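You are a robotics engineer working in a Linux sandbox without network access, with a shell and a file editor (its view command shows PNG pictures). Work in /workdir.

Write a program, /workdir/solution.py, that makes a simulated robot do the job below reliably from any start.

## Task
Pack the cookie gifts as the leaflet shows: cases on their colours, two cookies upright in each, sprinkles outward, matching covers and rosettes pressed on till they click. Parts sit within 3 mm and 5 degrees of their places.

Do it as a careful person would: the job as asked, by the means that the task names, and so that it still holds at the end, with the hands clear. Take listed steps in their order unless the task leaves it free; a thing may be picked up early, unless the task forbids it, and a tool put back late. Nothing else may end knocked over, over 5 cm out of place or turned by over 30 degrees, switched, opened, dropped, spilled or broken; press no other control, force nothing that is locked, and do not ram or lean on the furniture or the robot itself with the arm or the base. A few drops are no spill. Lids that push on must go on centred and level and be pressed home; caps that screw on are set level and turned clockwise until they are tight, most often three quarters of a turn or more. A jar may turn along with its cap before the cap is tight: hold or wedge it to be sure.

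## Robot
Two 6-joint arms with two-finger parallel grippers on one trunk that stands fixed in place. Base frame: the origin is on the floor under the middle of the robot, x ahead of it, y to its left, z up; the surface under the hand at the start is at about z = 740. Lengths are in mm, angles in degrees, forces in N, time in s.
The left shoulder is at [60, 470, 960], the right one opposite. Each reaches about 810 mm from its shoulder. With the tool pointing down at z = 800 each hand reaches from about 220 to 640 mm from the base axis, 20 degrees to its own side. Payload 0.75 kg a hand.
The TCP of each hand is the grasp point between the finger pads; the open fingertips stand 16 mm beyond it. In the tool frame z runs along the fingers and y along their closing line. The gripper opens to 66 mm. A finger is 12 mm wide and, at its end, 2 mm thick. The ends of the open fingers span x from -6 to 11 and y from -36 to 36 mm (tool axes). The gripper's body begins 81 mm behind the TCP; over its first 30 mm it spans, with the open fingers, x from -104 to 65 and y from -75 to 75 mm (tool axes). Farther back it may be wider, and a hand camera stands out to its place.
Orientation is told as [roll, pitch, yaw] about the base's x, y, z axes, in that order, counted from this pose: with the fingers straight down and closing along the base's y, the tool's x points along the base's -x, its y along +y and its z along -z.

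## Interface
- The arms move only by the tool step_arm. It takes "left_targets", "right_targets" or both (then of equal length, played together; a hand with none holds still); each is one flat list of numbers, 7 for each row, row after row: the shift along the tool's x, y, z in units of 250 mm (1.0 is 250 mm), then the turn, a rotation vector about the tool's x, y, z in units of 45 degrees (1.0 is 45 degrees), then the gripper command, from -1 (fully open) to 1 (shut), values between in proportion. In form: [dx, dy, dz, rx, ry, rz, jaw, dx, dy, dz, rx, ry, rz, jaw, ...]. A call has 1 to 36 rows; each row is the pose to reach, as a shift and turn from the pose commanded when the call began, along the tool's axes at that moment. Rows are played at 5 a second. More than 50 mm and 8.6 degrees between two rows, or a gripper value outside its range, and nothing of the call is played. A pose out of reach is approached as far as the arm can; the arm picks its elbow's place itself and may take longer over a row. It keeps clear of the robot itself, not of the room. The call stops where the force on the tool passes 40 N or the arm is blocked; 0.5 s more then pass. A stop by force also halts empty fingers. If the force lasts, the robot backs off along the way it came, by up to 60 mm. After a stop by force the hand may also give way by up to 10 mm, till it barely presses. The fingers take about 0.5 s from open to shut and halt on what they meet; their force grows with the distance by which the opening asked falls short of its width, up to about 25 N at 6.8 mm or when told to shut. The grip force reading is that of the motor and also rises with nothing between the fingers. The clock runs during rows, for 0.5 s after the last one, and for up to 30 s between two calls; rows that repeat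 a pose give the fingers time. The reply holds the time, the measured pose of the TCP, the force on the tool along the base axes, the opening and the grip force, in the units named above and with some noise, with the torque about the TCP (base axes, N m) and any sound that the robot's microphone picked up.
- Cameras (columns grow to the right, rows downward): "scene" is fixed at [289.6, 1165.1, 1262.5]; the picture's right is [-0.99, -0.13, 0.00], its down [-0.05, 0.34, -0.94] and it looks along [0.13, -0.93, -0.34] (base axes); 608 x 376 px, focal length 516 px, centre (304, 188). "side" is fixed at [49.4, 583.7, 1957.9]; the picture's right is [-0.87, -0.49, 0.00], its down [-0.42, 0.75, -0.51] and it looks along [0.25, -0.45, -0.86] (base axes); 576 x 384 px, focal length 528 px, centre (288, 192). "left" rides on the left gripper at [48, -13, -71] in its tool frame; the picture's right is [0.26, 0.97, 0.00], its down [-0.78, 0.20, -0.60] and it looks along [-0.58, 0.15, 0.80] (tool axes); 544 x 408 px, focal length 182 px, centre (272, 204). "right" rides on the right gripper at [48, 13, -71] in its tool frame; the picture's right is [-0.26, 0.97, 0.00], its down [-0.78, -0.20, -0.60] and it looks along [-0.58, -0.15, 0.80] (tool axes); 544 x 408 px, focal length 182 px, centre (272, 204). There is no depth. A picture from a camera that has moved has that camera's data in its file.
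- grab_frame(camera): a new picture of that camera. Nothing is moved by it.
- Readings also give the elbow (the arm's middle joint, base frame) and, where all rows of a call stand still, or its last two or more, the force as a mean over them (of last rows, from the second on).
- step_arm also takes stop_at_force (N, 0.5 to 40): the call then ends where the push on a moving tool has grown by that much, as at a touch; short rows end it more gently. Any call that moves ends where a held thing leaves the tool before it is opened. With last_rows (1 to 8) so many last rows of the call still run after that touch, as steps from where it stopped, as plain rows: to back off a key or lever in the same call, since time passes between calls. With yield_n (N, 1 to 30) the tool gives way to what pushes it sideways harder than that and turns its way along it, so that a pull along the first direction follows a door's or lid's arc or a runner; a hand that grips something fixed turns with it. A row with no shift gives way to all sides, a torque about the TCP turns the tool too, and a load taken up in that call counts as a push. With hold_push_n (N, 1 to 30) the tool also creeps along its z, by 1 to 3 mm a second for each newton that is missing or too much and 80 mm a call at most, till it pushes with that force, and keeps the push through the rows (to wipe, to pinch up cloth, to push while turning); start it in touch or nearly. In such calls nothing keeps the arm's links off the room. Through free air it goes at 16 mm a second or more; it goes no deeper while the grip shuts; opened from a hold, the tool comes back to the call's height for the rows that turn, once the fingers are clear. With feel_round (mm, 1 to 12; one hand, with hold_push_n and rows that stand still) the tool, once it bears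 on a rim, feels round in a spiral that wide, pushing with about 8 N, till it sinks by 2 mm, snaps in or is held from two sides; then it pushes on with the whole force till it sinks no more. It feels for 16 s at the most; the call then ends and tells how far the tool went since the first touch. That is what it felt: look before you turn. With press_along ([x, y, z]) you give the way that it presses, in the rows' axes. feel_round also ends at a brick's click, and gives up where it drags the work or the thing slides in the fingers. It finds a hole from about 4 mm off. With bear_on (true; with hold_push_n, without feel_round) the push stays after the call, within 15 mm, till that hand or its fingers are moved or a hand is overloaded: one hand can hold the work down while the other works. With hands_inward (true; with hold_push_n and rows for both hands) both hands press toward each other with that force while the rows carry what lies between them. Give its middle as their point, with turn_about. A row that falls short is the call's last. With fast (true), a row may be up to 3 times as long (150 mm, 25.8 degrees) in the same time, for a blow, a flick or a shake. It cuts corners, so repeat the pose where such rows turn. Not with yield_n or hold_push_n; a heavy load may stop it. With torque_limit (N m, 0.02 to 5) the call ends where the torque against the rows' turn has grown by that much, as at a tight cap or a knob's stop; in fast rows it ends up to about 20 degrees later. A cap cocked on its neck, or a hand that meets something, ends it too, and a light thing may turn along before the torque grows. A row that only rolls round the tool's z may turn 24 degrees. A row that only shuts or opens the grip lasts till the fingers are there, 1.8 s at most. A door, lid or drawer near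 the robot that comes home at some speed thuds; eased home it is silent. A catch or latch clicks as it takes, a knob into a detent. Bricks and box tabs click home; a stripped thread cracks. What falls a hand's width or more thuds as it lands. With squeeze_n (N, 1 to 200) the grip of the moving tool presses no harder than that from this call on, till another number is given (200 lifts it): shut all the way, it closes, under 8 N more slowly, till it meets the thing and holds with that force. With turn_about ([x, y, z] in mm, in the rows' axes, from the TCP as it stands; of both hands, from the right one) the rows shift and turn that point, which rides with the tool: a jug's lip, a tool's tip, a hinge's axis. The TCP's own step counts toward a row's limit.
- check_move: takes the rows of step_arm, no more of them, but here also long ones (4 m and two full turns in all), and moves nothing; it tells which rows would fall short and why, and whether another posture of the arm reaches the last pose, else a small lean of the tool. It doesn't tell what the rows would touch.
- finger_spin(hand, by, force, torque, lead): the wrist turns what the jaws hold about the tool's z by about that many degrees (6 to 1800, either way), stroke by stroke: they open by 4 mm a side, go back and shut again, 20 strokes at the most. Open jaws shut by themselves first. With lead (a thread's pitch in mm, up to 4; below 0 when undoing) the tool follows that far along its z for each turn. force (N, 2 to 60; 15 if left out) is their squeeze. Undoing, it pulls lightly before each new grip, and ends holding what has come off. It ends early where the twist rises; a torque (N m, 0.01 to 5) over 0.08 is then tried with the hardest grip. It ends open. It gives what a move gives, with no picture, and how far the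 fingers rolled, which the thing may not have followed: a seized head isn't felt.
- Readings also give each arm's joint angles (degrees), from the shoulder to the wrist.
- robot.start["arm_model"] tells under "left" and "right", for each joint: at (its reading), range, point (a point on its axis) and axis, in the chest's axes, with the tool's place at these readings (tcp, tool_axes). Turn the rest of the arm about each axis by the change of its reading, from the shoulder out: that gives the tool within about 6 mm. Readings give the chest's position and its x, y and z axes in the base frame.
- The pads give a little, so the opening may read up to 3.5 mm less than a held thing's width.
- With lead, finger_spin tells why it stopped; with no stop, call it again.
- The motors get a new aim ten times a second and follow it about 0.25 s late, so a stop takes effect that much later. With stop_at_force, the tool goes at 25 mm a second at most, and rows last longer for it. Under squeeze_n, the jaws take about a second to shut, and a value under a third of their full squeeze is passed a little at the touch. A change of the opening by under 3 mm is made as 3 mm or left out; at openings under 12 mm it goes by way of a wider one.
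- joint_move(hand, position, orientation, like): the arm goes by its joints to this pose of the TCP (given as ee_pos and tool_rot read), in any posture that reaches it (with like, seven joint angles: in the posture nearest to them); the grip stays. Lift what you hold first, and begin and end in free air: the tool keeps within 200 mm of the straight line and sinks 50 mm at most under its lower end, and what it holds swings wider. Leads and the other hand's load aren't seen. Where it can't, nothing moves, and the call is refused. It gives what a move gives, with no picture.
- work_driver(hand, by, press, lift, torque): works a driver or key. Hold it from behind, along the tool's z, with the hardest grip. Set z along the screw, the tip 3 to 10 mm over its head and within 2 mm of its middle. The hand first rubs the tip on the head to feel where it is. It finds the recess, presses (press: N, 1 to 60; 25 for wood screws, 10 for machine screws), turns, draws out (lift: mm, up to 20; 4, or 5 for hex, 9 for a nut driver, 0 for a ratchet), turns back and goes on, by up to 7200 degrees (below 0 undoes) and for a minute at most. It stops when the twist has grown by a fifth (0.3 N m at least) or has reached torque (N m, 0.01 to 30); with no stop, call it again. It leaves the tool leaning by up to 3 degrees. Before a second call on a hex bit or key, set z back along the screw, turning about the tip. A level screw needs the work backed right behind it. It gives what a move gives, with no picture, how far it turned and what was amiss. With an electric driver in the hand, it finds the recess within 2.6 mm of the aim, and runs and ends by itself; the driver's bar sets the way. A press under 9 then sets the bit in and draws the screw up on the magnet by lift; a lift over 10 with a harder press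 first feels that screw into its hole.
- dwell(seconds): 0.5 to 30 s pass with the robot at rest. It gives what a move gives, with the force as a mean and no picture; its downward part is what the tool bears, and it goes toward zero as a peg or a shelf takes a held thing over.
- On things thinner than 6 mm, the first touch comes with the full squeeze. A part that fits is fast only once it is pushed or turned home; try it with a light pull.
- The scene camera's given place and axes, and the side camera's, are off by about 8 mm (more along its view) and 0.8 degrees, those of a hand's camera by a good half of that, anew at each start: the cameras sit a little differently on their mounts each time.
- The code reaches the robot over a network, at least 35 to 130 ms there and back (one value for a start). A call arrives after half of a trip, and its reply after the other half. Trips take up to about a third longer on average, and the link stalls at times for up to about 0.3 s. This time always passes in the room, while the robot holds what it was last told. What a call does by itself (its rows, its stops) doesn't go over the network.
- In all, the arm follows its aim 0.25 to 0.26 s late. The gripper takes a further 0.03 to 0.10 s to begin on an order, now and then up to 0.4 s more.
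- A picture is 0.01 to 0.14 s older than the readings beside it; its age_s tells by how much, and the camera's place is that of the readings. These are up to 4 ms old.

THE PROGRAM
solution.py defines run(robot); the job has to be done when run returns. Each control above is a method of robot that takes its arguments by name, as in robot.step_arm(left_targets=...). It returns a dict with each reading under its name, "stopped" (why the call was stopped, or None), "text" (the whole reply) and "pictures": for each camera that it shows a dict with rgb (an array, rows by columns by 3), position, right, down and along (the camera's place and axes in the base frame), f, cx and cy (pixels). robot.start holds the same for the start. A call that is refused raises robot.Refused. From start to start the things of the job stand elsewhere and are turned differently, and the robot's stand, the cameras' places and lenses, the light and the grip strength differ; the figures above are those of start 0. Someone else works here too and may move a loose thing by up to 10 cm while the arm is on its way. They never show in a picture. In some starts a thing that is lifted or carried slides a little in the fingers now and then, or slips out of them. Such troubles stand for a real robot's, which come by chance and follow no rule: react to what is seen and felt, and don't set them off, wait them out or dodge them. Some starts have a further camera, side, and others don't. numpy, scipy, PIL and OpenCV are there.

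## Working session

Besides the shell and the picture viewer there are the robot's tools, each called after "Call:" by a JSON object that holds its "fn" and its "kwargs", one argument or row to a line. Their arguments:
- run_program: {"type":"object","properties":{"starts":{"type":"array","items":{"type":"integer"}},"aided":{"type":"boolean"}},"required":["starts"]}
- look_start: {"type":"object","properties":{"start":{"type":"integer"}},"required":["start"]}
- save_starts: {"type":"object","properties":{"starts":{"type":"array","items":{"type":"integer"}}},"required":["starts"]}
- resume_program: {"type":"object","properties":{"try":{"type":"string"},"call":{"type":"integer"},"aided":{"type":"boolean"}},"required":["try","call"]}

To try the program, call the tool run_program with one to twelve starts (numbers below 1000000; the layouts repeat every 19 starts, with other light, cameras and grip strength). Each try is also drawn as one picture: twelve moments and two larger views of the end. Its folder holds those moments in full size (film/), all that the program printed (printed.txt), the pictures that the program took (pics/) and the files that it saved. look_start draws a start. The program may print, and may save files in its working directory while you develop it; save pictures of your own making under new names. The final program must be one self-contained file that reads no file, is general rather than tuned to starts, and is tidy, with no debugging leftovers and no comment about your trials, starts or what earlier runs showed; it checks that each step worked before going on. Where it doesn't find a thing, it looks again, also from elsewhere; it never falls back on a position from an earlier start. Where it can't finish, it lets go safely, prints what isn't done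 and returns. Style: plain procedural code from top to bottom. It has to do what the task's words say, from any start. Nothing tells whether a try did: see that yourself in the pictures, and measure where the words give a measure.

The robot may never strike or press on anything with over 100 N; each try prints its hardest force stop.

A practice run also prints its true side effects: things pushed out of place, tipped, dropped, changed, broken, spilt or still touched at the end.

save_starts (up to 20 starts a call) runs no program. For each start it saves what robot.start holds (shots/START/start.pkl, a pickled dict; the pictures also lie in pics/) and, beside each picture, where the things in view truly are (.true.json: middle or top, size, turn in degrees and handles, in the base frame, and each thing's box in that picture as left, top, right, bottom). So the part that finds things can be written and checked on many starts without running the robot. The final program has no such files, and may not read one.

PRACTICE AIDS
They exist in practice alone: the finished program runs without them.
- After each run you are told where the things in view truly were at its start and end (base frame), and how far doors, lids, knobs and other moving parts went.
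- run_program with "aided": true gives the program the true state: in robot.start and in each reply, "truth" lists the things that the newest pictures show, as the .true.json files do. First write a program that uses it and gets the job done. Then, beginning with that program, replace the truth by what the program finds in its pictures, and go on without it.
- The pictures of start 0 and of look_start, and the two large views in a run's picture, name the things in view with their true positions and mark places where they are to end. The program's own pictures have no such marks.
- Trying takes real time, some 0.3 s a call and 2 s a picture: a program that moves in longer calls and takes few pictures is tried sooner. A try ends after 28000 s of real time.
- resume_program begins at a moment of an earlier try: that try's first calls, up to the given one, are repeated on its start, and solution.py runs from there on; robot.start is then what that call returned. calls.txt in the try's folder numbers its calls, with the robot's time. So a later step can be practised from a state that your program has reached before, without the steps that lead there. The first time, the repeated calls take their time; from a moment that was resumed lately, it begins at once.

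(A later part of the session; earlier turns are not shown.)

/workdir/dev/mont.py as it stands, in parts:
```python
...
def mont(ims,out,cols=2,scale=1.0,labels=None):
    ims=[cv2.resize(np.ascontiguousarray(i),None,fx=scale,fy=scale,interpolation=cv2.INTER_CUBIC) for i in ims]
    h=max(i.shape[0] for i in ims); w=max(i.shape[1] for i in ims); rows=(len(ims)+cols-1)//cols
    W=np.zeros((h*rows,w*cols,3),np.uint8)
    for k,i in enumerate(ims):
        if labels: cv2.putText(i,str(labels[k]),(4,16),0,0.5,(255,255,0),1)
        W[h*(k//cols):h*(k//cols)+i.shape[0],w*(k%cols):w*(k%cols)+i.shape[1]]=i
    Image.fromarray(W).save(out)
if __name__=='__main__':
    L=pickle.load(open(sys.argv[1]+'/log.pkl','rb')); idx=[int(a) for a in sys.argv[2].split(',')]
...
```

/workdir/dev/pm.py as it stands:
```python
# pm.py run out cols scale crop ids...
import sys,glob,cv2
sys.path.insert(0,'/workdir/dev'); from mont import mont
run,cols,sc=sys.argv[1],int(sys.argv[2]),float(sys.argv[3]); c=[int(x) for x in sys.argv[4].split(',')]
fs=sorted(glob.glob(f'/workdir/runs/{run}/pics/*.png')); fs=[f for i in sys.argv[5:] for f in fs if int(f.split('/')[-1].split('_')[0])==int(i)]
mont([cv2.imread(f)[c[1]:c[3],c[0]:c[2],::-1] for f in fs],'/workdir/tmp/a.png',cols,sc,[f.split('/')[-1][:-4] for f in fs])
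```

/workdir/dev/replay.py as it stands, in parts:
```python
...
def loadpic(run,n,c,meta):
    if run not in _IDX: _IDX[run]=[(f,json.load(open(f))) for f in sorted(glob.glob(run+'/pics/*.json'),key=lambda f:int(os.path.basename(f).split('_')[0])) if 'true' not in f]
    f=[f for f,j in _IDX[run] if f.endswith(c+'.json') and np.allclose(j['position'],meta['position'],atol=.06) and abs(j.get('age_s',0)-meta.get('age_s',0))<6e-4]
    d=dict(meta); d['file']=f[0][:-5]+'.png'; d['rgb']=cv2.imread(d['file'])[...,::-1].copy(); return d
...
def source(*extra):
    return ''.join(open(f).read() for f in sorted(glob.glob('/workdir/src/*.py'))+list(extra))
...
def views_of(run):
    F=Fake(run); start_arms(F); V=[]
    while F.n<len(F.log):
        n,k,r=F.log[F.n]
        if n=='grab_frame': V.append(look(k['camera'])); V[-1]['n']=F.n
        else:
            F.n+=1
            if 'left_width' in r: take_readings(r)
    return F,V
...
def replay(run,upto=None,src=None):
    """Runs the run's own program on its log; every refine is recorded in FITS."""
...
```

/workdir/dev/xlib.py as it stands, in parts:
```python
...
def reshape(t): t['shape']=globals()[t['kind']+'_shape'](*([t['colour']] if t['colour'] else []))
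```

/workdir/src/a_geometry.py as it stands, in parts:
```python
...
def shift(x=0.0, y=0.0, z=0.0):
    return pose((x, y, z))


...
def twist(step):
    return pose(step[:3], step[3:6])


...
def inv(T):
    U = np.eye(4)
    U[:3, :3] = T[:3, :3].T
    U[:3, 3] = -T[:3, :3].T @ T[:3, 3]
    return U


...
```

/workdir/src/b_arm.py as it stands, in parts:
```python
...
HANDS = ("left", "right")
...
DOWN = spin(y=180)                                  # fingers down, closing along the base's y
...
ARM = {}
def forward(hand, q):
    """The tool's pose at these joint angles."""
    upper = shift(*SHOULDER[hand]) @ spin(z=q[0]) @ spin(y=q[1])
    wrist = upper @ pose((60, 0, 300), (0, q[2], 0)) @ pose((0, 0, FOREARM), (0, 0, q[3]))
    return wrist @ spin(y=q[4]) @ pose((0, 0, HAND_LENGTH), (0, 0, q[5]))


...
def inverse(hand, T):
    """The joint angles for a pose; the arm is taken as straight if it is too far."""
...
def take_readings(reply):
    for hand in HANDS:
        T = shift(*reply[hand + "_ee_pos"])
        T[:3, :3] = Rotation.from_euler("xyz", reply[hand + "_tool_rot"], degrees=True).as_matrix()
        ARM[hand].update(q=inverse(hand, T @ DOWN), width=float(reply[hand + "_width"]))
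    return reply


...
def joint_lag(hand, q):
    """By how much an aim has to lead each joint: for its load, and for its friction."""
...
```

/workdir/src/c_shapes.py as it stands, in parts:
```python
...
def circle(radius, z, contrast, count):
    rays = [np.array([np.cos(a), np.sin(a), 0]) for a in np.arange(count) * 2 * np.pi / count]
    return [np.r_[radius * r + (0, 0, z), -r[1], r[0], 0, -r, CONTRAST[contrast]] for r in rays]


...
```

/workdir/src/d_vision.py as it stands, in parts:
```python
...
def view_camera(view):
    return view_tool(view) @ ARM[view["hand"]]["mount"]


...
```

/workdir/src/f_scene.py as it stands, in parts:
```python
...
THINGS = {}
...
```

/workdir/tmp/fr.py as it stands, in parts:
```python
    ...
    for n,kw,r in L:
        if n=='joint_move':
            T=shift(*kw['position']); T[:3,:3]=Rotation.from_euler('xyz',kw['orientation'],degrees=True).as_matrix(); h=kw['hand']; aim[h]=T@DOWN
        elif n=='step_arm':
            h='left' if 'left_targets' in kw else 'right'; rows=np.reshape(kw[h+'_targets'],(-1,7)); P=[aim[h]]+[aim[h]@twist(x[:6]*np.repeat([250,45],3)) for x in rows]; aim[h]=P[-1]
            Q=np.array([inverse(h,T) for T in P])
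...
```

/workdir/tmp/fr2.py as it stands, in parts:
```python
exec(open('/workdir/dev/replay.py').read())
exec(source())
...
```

View /workdir/tmp/b.png

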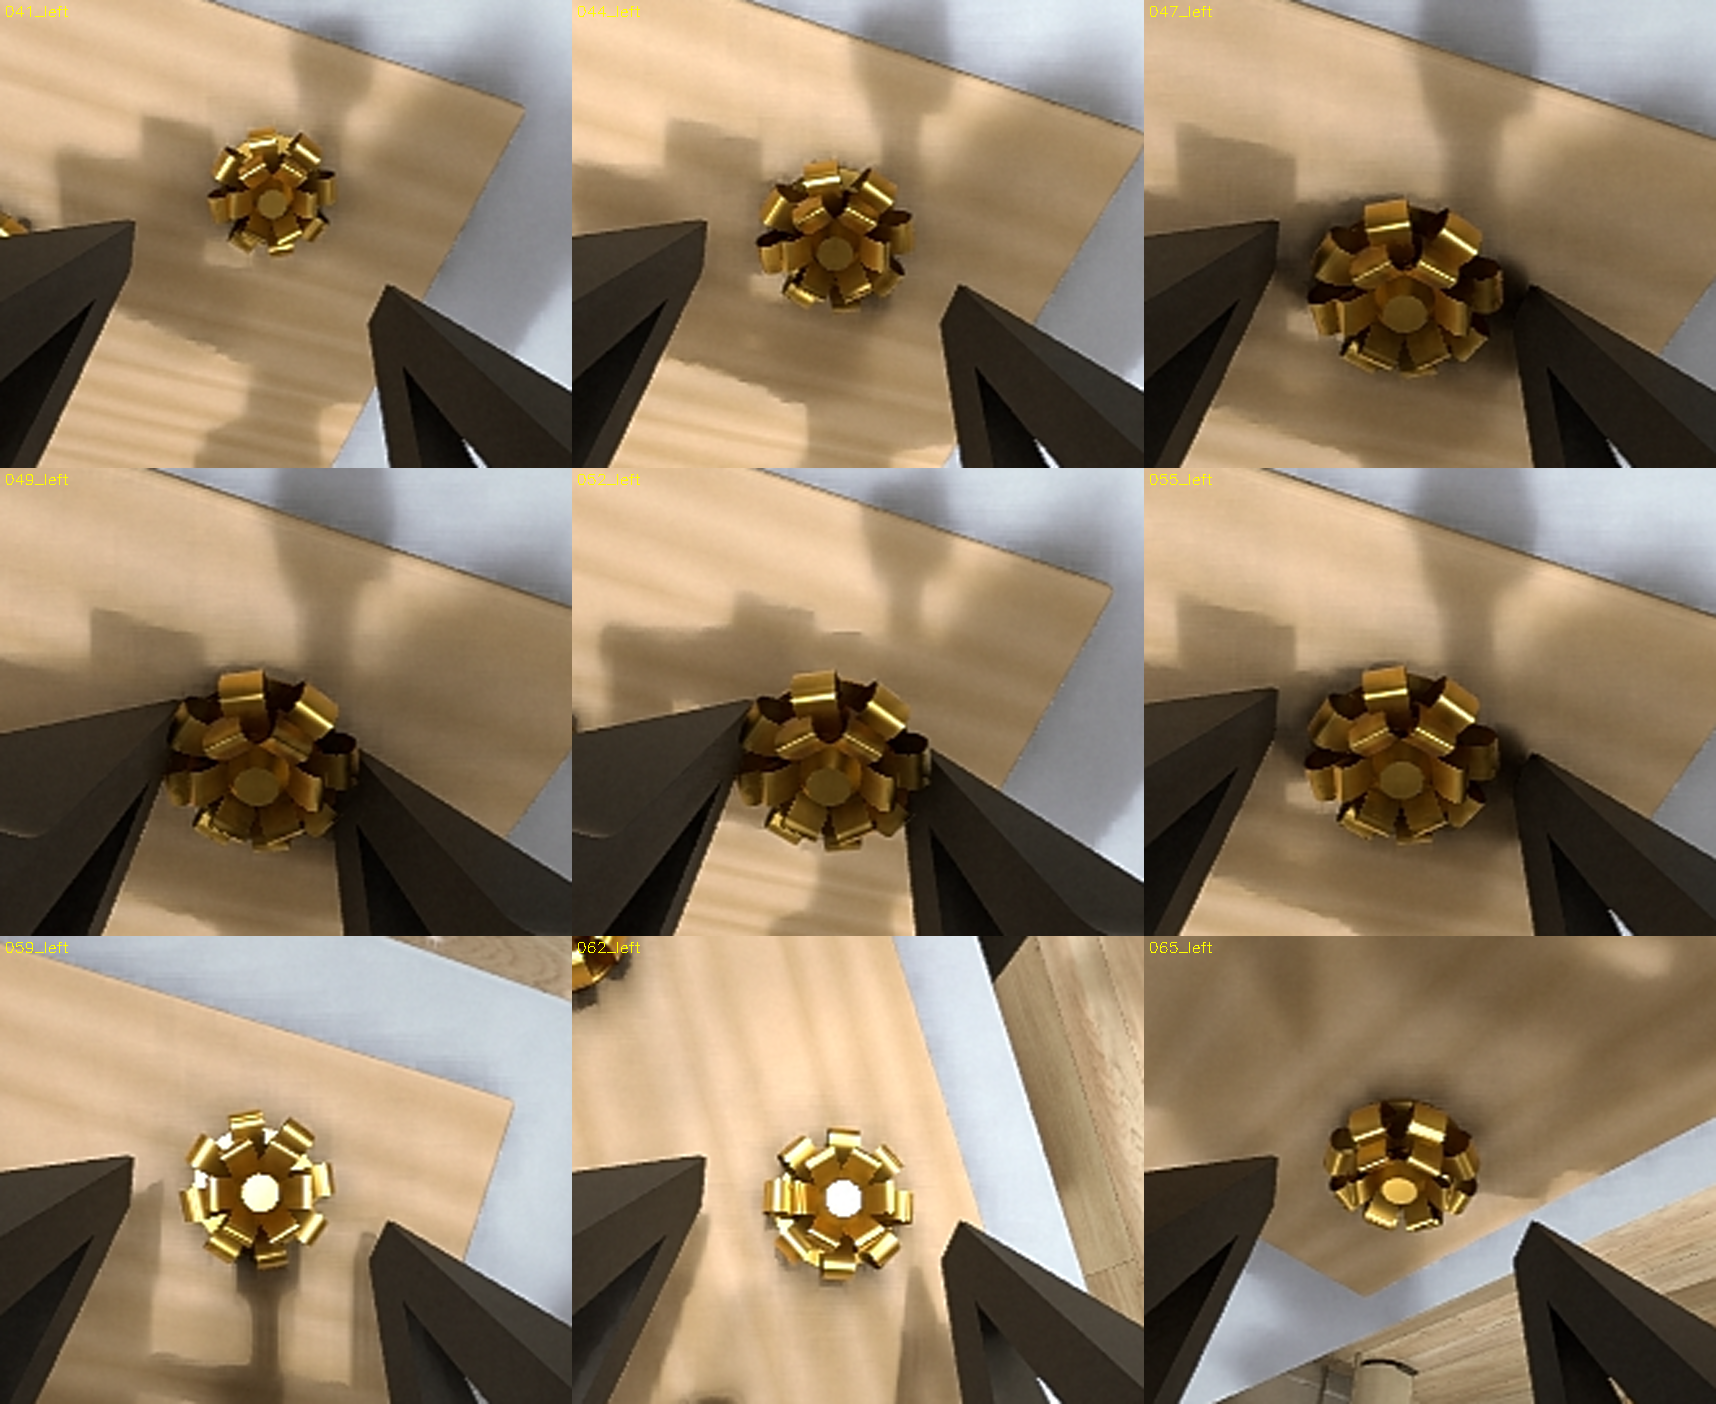

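View /workdir/tmp/a.png

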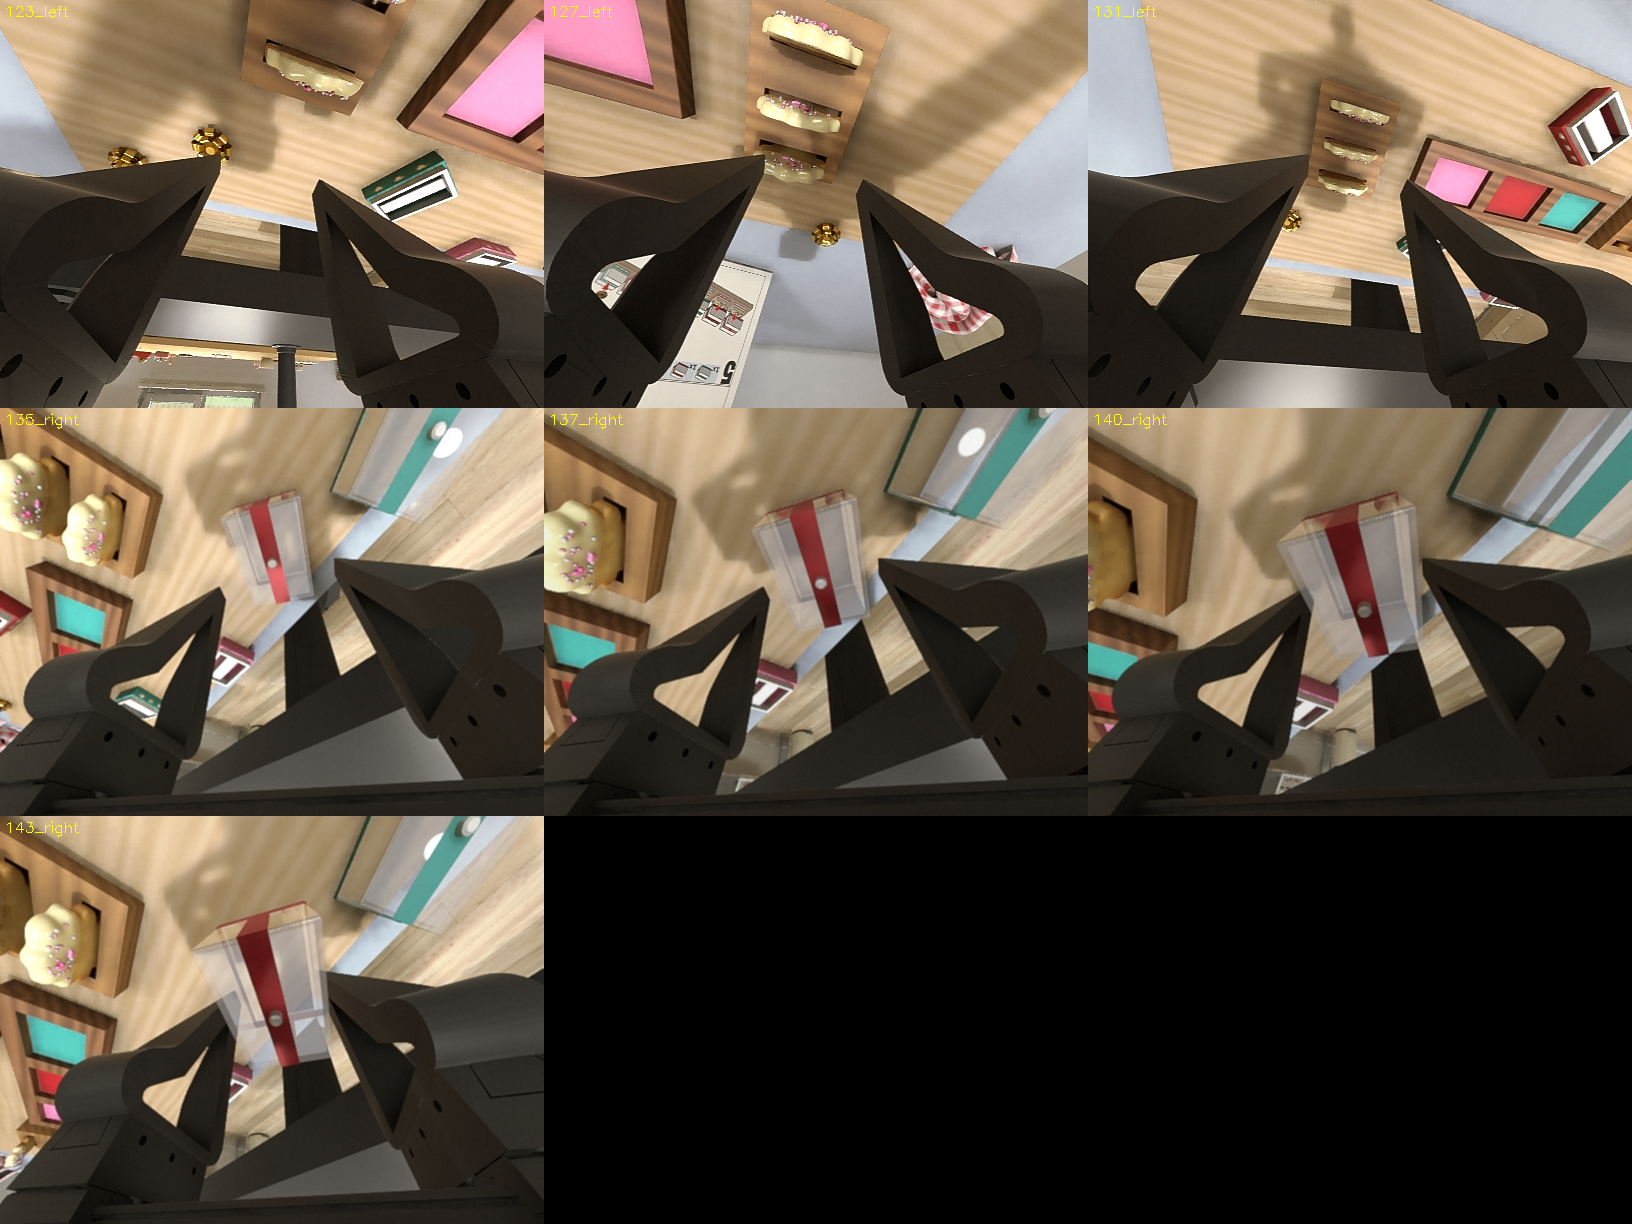

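```bash
cd /workdir && cat tmp/fr.py tmp/fr2.py | head -70; cat > tmp/j1.py <<'E'
exec(open('/workdir/dev/replay.py').read()); exec(source())
def track(run,aims=None):
    D=pickle.load(open(f'/workdir/runs/{run}/log.pkl','rb')); out=[]; aims=dict(aims or {})
    for h in HANDS: ARM[h]=dict(offset=np.zeros(6),sag=np.zeros(6))
    take_readings(D['start'])
    for i,(n,k,r) in enumerate(D['log']):
        if n=='grab_frame' or 'refused' in r: continue
        q0={h:ARM[h]['q'] for h in HANDS}; take_readings(r)
        if n=='joint_move':
            T=shift(*k['position']); T[:3,:3]=Rotation.from_euler('xyz',k['orientation'],degrees=True).as_matrix(); aims[k['hand']]=T@DOWN
        if n=='step_arm':
            h=[x for x in k if 'targets' in x][0][:-8]; rows=np.reshape(k[h+'_targets'],(-1,7))
            if h not in aims: continue
            seq=[inverse(h,aims[h])]+[inverse(h,aims[h]@twist(row[:6]*np.repeat([250,45],3))) for row in rows]
            aims[h]=forward(h,seq[-1])
            if r['stopped']: aims[h]=forward(h,ARM[h]['q'])
            out.append(dict(i=i+1,h=h,seq=np.array(seq),q0=q0[h],q=ARM[h]['q'],stopped=r['stopped'],t=r['time']))
    return out
if __name__=='__main__':
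    D=pickle.load(open('/workdir/runs/011_start0/log.pkl','rb')); A=pickle.loads(D['snap'][28][1])['ARM']; print({h:A[h]['sag'] for h in A})
    for c in track('013_start0',{h:A[h]['aim'] for h in A}):
        if 25<=c['i']<=67: print(c['i'],len(c['seq'])-1,'q',c['q'][[1,2,4]].round(0),'d aim',(c['seq'][-1]-c['seq'][0])[[1,2,4]],'dq',(c['q']-c['q0'])[[1,2,4]],'r',(c['seq'][-1]-c['q'])[[1,2,4]],'sag',joint_lag(c['h'],c['q'])[0][[1,2,4]],'fr',joint_lag(c['h'],c['q'])[1][1].round(2))
E
python tmp/j1.py | sed 's/  */ /g;s/\[ /[/g'
```

```text
exec(open('/workdir/dev/replay.py').read())
exec(source())
D=[]
for st in range(10):
    L=pickle.load(open(f'runs/006_start{st}/log.pkl','rb'))['log']; aim={}; last={}
    for n,kw,r in L:
        if n=='joint_move':
            T=shift(*kw['position']); T[:3,:3]=Rotation.from_euler('xyz',kw['orientation'],degrees=True).as_matrix(); h=kw['hand']; aim[h]=T@DOWN
        elif n=='step_arm':
            h='left' if 'left_targets' in kw else 'right'; rows=np.reshape(kw[h+'_targets'],(-1,7)); P=[aim[h]]+[aim[h]@twist(x[:6]*np.repeat([250,45],3)) for x in rows]; aim[h]=P[-1]
            Q=np.array([inverse(h,T) for T in P])
        else: continue
        j=r[h+'_joint angles']; s=-SIDE[h]; q=np.array([s*j[0],j[1],j[3],s*j[4],j[5],s*j[6]])
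        if n=='step_arm': D.append(dict(st=st,h=h,Q=Q,q=q,q0=last[h],F=r[h+'_ft_force'],t=r['time']))
        last[h]=q
pickle.dump(D,open('tmp/fr.pkl','wb'))
for j in range(6):
  for sg in(1,-1):
    X=[];Y=[];G=[]
    for d in D:
        dq=d['q'][j]-d['q0'][j]; Q=d['Q']
        if sg*dq>0.25 and sg*(Q[-1,j]-Q[max(len(Q)-4,0),j])>0:
            q=np.radians(d['q']); a=np.sin(q[1]+.197); b=np.sin(q[1]+q[2]); z=forward(d['h'],d['q'])[:3,2]; c=z[0]*np.cos(q[0])+z[1]*np.sin(q[0])
            X.append([1,a,b,c,min(abs(dq),3)/3,min(abs(Q[-2,j]-Q[-3,j]),3) if len(Q)>3 else 0]); Y.append(Q[-1,j]-d['q'][j]); G.append(d['st']*2+(d['h']=='left'))
    X=np.array(X);Y=np.array(Y);G=np.array(G); w=np.linalg.lstsq(X,Y,rcond=None)[0]; r=Y-X@w
    gm=np.array([r[G==g].mean() for g in range(20)])
    print(j,sg,len(Y),'mean %.2f sd %.2f'%(Y.mean(),Y.std()),w,'res %.2f between %.2f within %.2f'%(r.std(),gm.std(),(r-gm[G]).std()))
exec(open('/workdir/dev/replay.py').read())
exec(source())
D=pickle.load(open('tmp/fr.pkl','rb'))
def feats(h,q):
    r=np.radians(q); a=np.sin(r[1]+.197); b=np.sin(r[1]+r[2]); z=forward(h,q)[:3,2]; c=z[0]*np.cos(r[0])+z[1]*np.sin(r[0]); return a,b,c
for j in (0,1,2,4):
    X=[];Y=[];M=[]
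    for i,d in enumerate(D):
        dq=d['q'][j]-d['q0'][j]; Q=d['Q']; sg=np.sign(dq); a,b,c=feats(d['h'],d['q'])
        if abs(dq)>0.25 and sg*(Q[-1,j]-Q[max(len(Q)-4,0),j])>0:
            t={0:0,1:a+b*.8+c*.15,2:b+c*.2,4:c}[j]
            X.append([1,t,sg,sg*abs(t)]); Y.append(Q[-1,j]-d['q'][j]); M.append((abs(dq),len(Q),sg,i,d['q'][j],d['st']*2+(d['h']=='left')))
    X=np.array(X);Y=np.array(Y);M=np.array(M); w=np.linalg.lstsq(X,Y,rcond=None)[0]; r=Y-X@w; print('joint',j,w,'res %.2f'%r.std())
    for lo,hi in((.25,.5),(.5,1),(1,2),(2,5),(5,15),(15,200)):
        k=(M[:,0]>lo)&(M[:,0]<=hi); 
        if k.sum()>5: print('   travel',lo,hi,k.sum(),'signed res %.2f sd %.2f'%((r*M[:,2])[k].mean(),(r*M[:,2])[k].std()))
    k=np.flatnonzero((np.diff(M[:,3])==1)&(np.diff(M[:,2])==0)&(M[1:,0]<2)); print('   corr consecutive',np.corrcoef(r[k],r[k+1])[0,1].round(2))
for d in D[8:32]: print(len(d['Q'])-1,'dcmd',d['Q'][-1]-d['Q'][0],'dq',d['q']-d['q0'],'lag',d['Q'][-1]-d['q'])
{'left': array([0.02, 0.11, -0.06, -0.03, 0.02, -0. ]), 'right': array([-0.05, -0.01, 0. , -0.02, -0.07, 0. ])}
25 6 q [32. 85. 65.] d aim [2.44 2.06 -4.49] dq [2.48 2.2 -4.52] r [-0.38 -0.01 -0.35] sag [-1.18 -0.38 -0.01] fr 0.81
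26 2 q [32. 86. 64.] d aim [-0.75 -0.45 0.08] dq [-0.04 0.14 -0.25] r [-1.09 -0.6 -0.03] sag [-1.18 -0.38 -0.01] fr 0.81
27 2 q [32. 85. 64.] d aim [0. 0. -0.2] dq [0.04 -0.06 0.04] r [-1.13 -0.54 -0.27] sag [-1.18 -0.38 -0.01] fr 0.81
28 10 q [32. 85. 64.] d aim [0. 0. 0.] dq [-0.04 -0.01 -0.04] r [-1.09 -0.53 -0.23] sag [-1.18 -0.38 -0.01] fr 0.81
29 6 q [33. 86. 63.] d aim [1.83 1.12 -1.64] dq [1.1 0.42 -1.39] r [-0.36 0.16 -0.48] sag [-1.18 -0.38 -0.01] fr 0.81
30 10 q [45. 56. 81.] d aim [12.28 -31.12 18.71] dq [12.11 -30.41 17.98] r [-0.19 -0.55 0.26] sag [-1.37 -0.42 -0.01] fr 0.93
31 6 q [47. 58. 77.] d aim [1.68 2.76 -4.41] dq [1.94 2.03 -3.7 ] r [-0.45 0.18 -0.46] sag [-1.38 -0.42 -0.01] fr 0.93
32 2 q [47. 58. 77.] d aim [-0.86 -0.61 0.62] dq [0.06 0.16 -0.14] r [-1.37 -0.59 0.3 ] sag [-1.38 -0.42 -0.01] fr 0.93
33 10 q [47. 58. 77.] d aim [0. 0. 0.] dq [-0.02 -0.02 0.04] r [-1.35 -0.57 0.26] sag [-1.38 -0.42 -0.01] fr 0.93
34 6 q [48. 58. 76.] d aim [1.66 1.5 -2.31] dq [0.92 0.67 -1.51] r [-0.62 0.26 -0.54] sag [-1.38 -0.41 -0.01] fr 0.94
35 9 q [60. 28. 82.] d aim [13.7 -34.33 8.06] dq [12.16 -30.59 6.19] r [0.92 -3.49 1.33] sag [-1.51 -0.43 0.08] fr 1.02
36 6 q [61. 32. 77.] d aim [-0.28 7.03 -6.3 ] dq [0.65 4.4 -5.04] r [-0.01 -0.86 0.06] sag [-1.51 -0.43 0.08] fr 1.02
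37 2 q [61. 33. 76.] d aim [-1.42 0.36 -0.58] dq [0.24 0.8 -0.87] r [-1.67 -1.3 0.36] sag [-1.51 -0.43 0.08] fr 1.02
38 2 q [61. 33. 75.] d aim [0. -0. -1.] dq [-0.05 -0.14 -0.81] r [-1.62 -1.16 0.17] sag [-1.51 -0.43 0.09] fr 1.02
39 2 q [61. 33. 76.] d aim [0. 0. 0.53] dq [0.09 -0.24 0.47] r [-1.71 -0.92 0.22] sag [-1.51 -0.43 0.09] fr 1.02
40 2 q [61. 33. 75.] d aim [0. 0. 0.2] dq [-0.09 0.18 -0.09] r [-1.62 -1.1 0.51] sag [-1.51 -0.43 0.09] fr 1.02
41 2 q [61. 33. 76.] d aim [0. -0. -0.13] dq [-0.01 -0.03 0.03] r [-1.61 -1.07 0.35] sag [-1.51 -0.43 0.09] fr 1.02
42 10 q [61. 33. 76.] d aim [0. 0. 0.] dq [-0.01 -0.04 0.05] r [-1.6 -1.03 0.3 ] sag [-1.51 -0.43 0.09] fr 1.02
43 5 q [61. 35. 74.] d aim [1.81 1.17 -0.94] dq [-0.19 2.01 -1.55] r [0.4 -1.88 0.91] sag [-1.51 -0.43 0.08] fr 1.02
44 12 q [29. 83. 69.] d aim [-31.99 50.57 -6.31] dq [-31.41 48.56 -4.84] r [-0.18 0.14 -0.57] sag [-1.18 -0.4 -0.01] fr 0.81
45 6 q [32. 86. 64.] d aim [2.45 2.09 -4.53] dq [2.45 2.41 -4.96] r [-0.18 -0.18 -0.14] sag [-1.18 -0.38 -0.01] fr 0.81
46 2 q [32. 86. 64.] d aim [-0.82 -0.26 -0.17] dq [0.04 0.03 -0.31] r [-1.03 -0.47 0. ] sag [-1.18 -0.38 -0.01] fr 0.81
47 2 q [32. 86. 64.] d aim [0. 0. 0.28] dq [-0.01 -0. 0.15] r [-1.02 -0.47 0.13] sag [-1.18 -0.38 -0.01] fr 0.81
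48 10 q [32. 86. 64.] d aim [-0. 0. -0.] dq [-0.01 -0.03 0.04] r [-1.02 -0.44 0.09] sag [-1.18 -0.38 -0.01] fr 0.81
49 6 q [33. 87. 62.] d aim [1.9 0.9 -1.82] dq [1.04 0.89 -2.04] r [-0.15 -0.42 0.31] sag [-1.18 -0.38 -0.01] fr 0.81
50 10 q [45. 56. 81.] d aim [11.77 -30.22 18.37] dq [11.98 -30.33 18.52] r [-0.37 -0.32 0.16] sag [-1.37 -0.42 -0.01] fr 0.93
51 6 q [46. 59. 77.] d aim [1.68 2.72 -4.4 ] dq [1.62 2.56 -4.03] r [-0.32 -0.16 -0.21] sag [-1.37 -0.42 -0.01] fr 0.93
52 2 q [46. 59. 76.] d aim [-0.88 -0.36 -0.05] dq [0.02 0.03 -0.36] r [-1.22 -0.55 0.11] sag [-1.37 -0.42 -0.01] fr 0.93
53 2 q [46. 59. 76.] d aim [0. 0. 0.28] dq [0.03 -0.07 0.08] r [-1.25 -0.49 0.31] sag [-1.37 -0.42 -0.01] fr 0.93
54 2 q [46. 59. 76.] d aim [-0. 0. 0.08] dq [-0.01 0.02 -0.01] r [-1.23 -0.51 0.4 ] sag [-1.37 -0.42 -0.01] fr 0.93
55 2 q [46. 58. 77.] d aim [0. 0. -0.02] dq [-0.03 -0.34 0.59] r [-1.2 -0.17 -0.21] sag [-1.37 -0.42 -0.01] fr 0.93
56 2 q [46. 58. 77.] d aim [0. 0. 0.47] dq [0.01 0.03 -0.01] r [-1.21 -0.2 0.27] sag [-1.37 -0.42 -0.01] fr 0.93
57 10 q [46. 58. 77.] d aim [-0. 0. 0.] dq [0. -0.01 0.06] r [-1.21 -0.2 0.21] sag [-1.37 -0.42 -0.01] fr 0.93
58 7 q [47. 60. 75.] d aim [1.69 1.21 -2.42] dq [0.84 1.04 -1.99] r [-0.36 -0.03 -0.22] sag [-1.37 -0.41 -0.01] fr 0.93
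59 9 q [60. 28. 81.] d aim [13.23 -33.36 7.56] dq [12.69 -31.13 6.42] r [0.17 -2.26 0.92] sag [-1.51 -0.43 0.08] fr 1.02
60 6 q [60. 34. 76.] d aim [0.06 6.48 -5.95] dq [0.45 5.64 -5.54] r [-0.22 -1.41 0.5 ] sag [-1.51 -0.43 0.08] fr 1.02
61 2 q [60. 35. 74.] d aim [-1.06 0.89 -1.26] dq [-0.14 1.11 -1.37] r [-1.15 -1.63 0.61] sag [-1.51 -0.43 0.08] fr 1.02
62 2 q [60. 34. 74.] d aim [0. 0. -1.14] dq [0.05 -0.66 -0.38] r [-1.2 -0.98 -0.15] sag [-1.51 -0.43 0.09] fr 1.02
63 2 q [60. 35. 75.] d aim [0. -0. 1.03] dq [0.06 0.16 0.49] r [-1.26 -1.13 0.39] sag [-1.51 -0.43 0.08] fr 1.02
64 2 q [60. 35. 74.] d aim [0. 0. -0.56] dq [-0.18 0.04 -0.35] r [-1.08 -1.18 0.18] sag [-1.51 -0.43 0.09] fr 1.02
65 2 q [60. 35. 74.] d aim [0. 0. 0.42] dq [-0.02 0.08 -0.14] r [-1.05 -1.25 0.74] sag [-1.51 -0.43 0.09] fr 1.02
66 10 q [60. 35. 74.] d aim [0. 0. 0.] dq [-0.12 0.24 -0.12] r [-0.93 -1.5 0.86] sag [-1.51 -0.43 0.09] fr 1.02
67 4 q [61. 34. 75.] d aim [1.46 -0.1 0. ] dq [0.9 -0.72 1.01] r [-0.37 -0.88 -0.15] sag [-1.51 -0.43 0.08] fr 1.02
```

```bash
cd /workdir && cat > tmp/ro.py <<'E'
exec(open('/workdir/dev/replay.py').read())
replay('runs/013_start0')
print(sorted(VIEWS))
R=THINGS['rosette 2']; P=R['pose']; print(P[:3,3])
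# plan views at several heights
vs=[VIEWS[n] for n in sorted(VIEWS)]
def plan(v,z,c,half=24,cell=.16):
    n=int(2*half/cell); plane=(inv(view_camera(v))@shift(c[0]-half,c[1]-half,z))[:3,[0,1,3]]*(cell,cell,1)
    lens=np.array([[v['focal'],0,v['centre'][0]],[0,v['focal'],v['centre'][1]],[0,0,1]])
    im=cv2.warpPerspective(np.clip(v['image'],0,255).astype(np.uint8),lens@plane,(n,n),flags=cv2.INTER_CUBIC|cv2.WARP_INVERSE_MAP)
    for r in(4,13,17): cv2.circle(im,(n//2,n//2),int(r/cell),(0,0,255),1)
    return im
c=P[:2,3]+(-1,1)
mont([plan(vs[k],748+z,c) for z in(5,14) for k in(5,6,7,8)],'tmp/a.png',4,1.2)
pickle.dump((vs[:9],ARM,P),open('tmp/ro.pkl','wb'))
cam=json.load(open('start0/pics/000_side.json')); 
def ray(u,v): return np.array(cam['along'])+np.array(cam['right'])*(u-cam['cx'])/cam['f']+np.array(cam['down'])*(v-cam['cy'])/cam['f']
for u,v in((125,215),(230,108)): d=ray(u,v); print('foot',cam['position']+d*(740-cam['position'][2])/d[2])
for u,v in((48,110),(190,25)):
    d=ray(u,v); print('top',[(cam['position']+d*(z-cam['position'][2])/d[2]).round() for z in(850,900,950)])
E
python tmp/ro.py
```

```text
[4, 6, 9, 11, 13, 16, 19, 21, 23, 70, 73, 76, 79, 81, 84, 87]
[336.91 343.47 748.  ]
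foot [746.14 223.   740.  ]
foot [ 703.14 -217.01  740.  ]
top [array([1067.,  104.,  850.]), array([1021.,  126.,  900.]), array([975., 147., 950.])]
top [array([ 924., -356.,  850.]), array([ 885., -314.,  900.]), array([ 845., -272.,  950.])]
```

View /workdir/tmp/a.png

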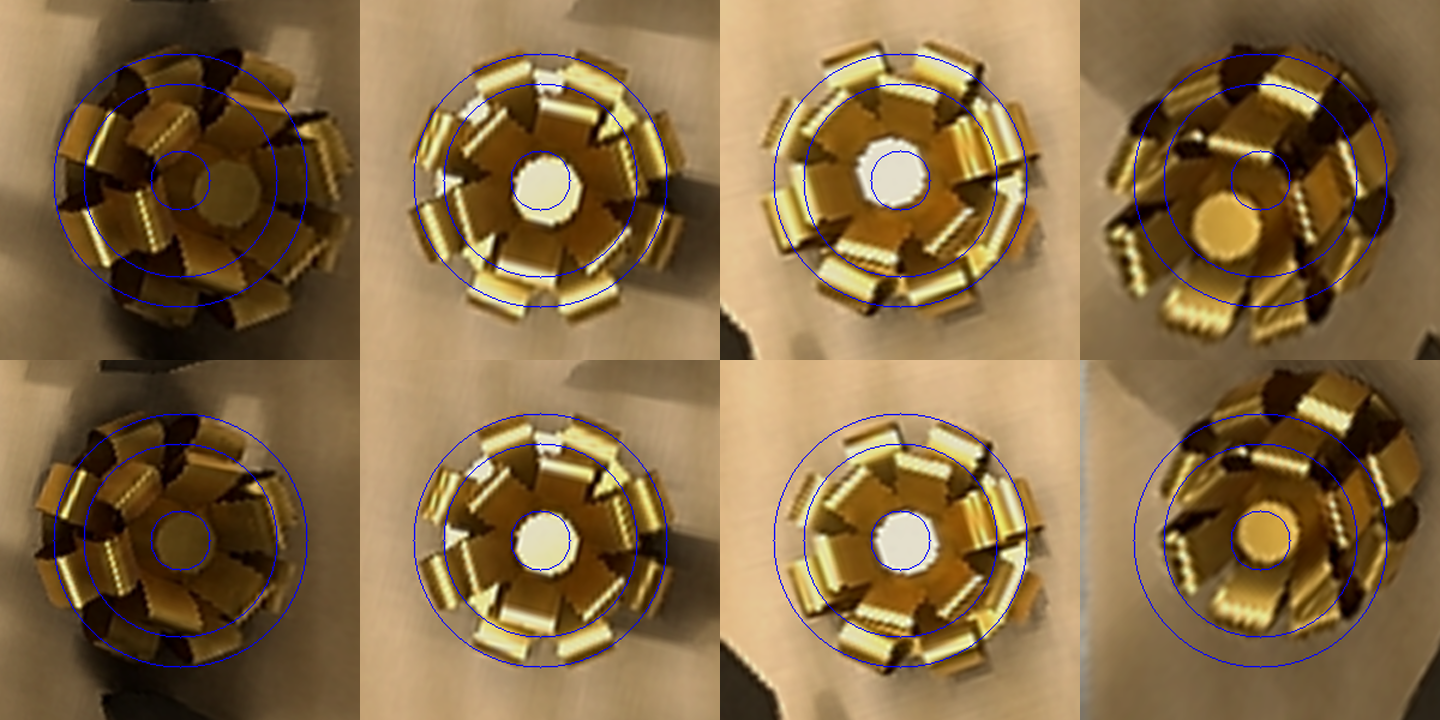

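```bash
cd /workdir && ls runs/007_start6/pics/*.png | tr '\n' ' ' | sed 's#runs/007_start6/pics/##g'; python dev/pm.py 007_start6 3 2.0 130,0,410,280 $(ls runs/007_start6/pics/*.png | sed 's#.*/##;s/_.*//' | tail -9 | tr '\n' ' ')
```

```text
000_left.png 000_right.png 000_scene.png 000_side.png 006_left.png 008_left.png 011_left.png 013_left.png 016_left.png 018_left.png 022_right.png 025_right.png 027_right.png 030_right.png 032_right.png 035_right.png 038_right.png 046_right.png 049_right.png 052_right.png 054_right.png 057_right.png 061_right.png 064_right.png 066_right.png 074_right.png 080_right.png 083_right.png 087_left.png 090_left.png 094_left.png 098_left.png 100_left.png 102_left.png 107_left.png 113_left.png 117_left.png 121_left.png 123_left.png 127_left.png 131_left.png 135_left.png 137_left.png 140_left.png 147_left.png 150_left.png 
```

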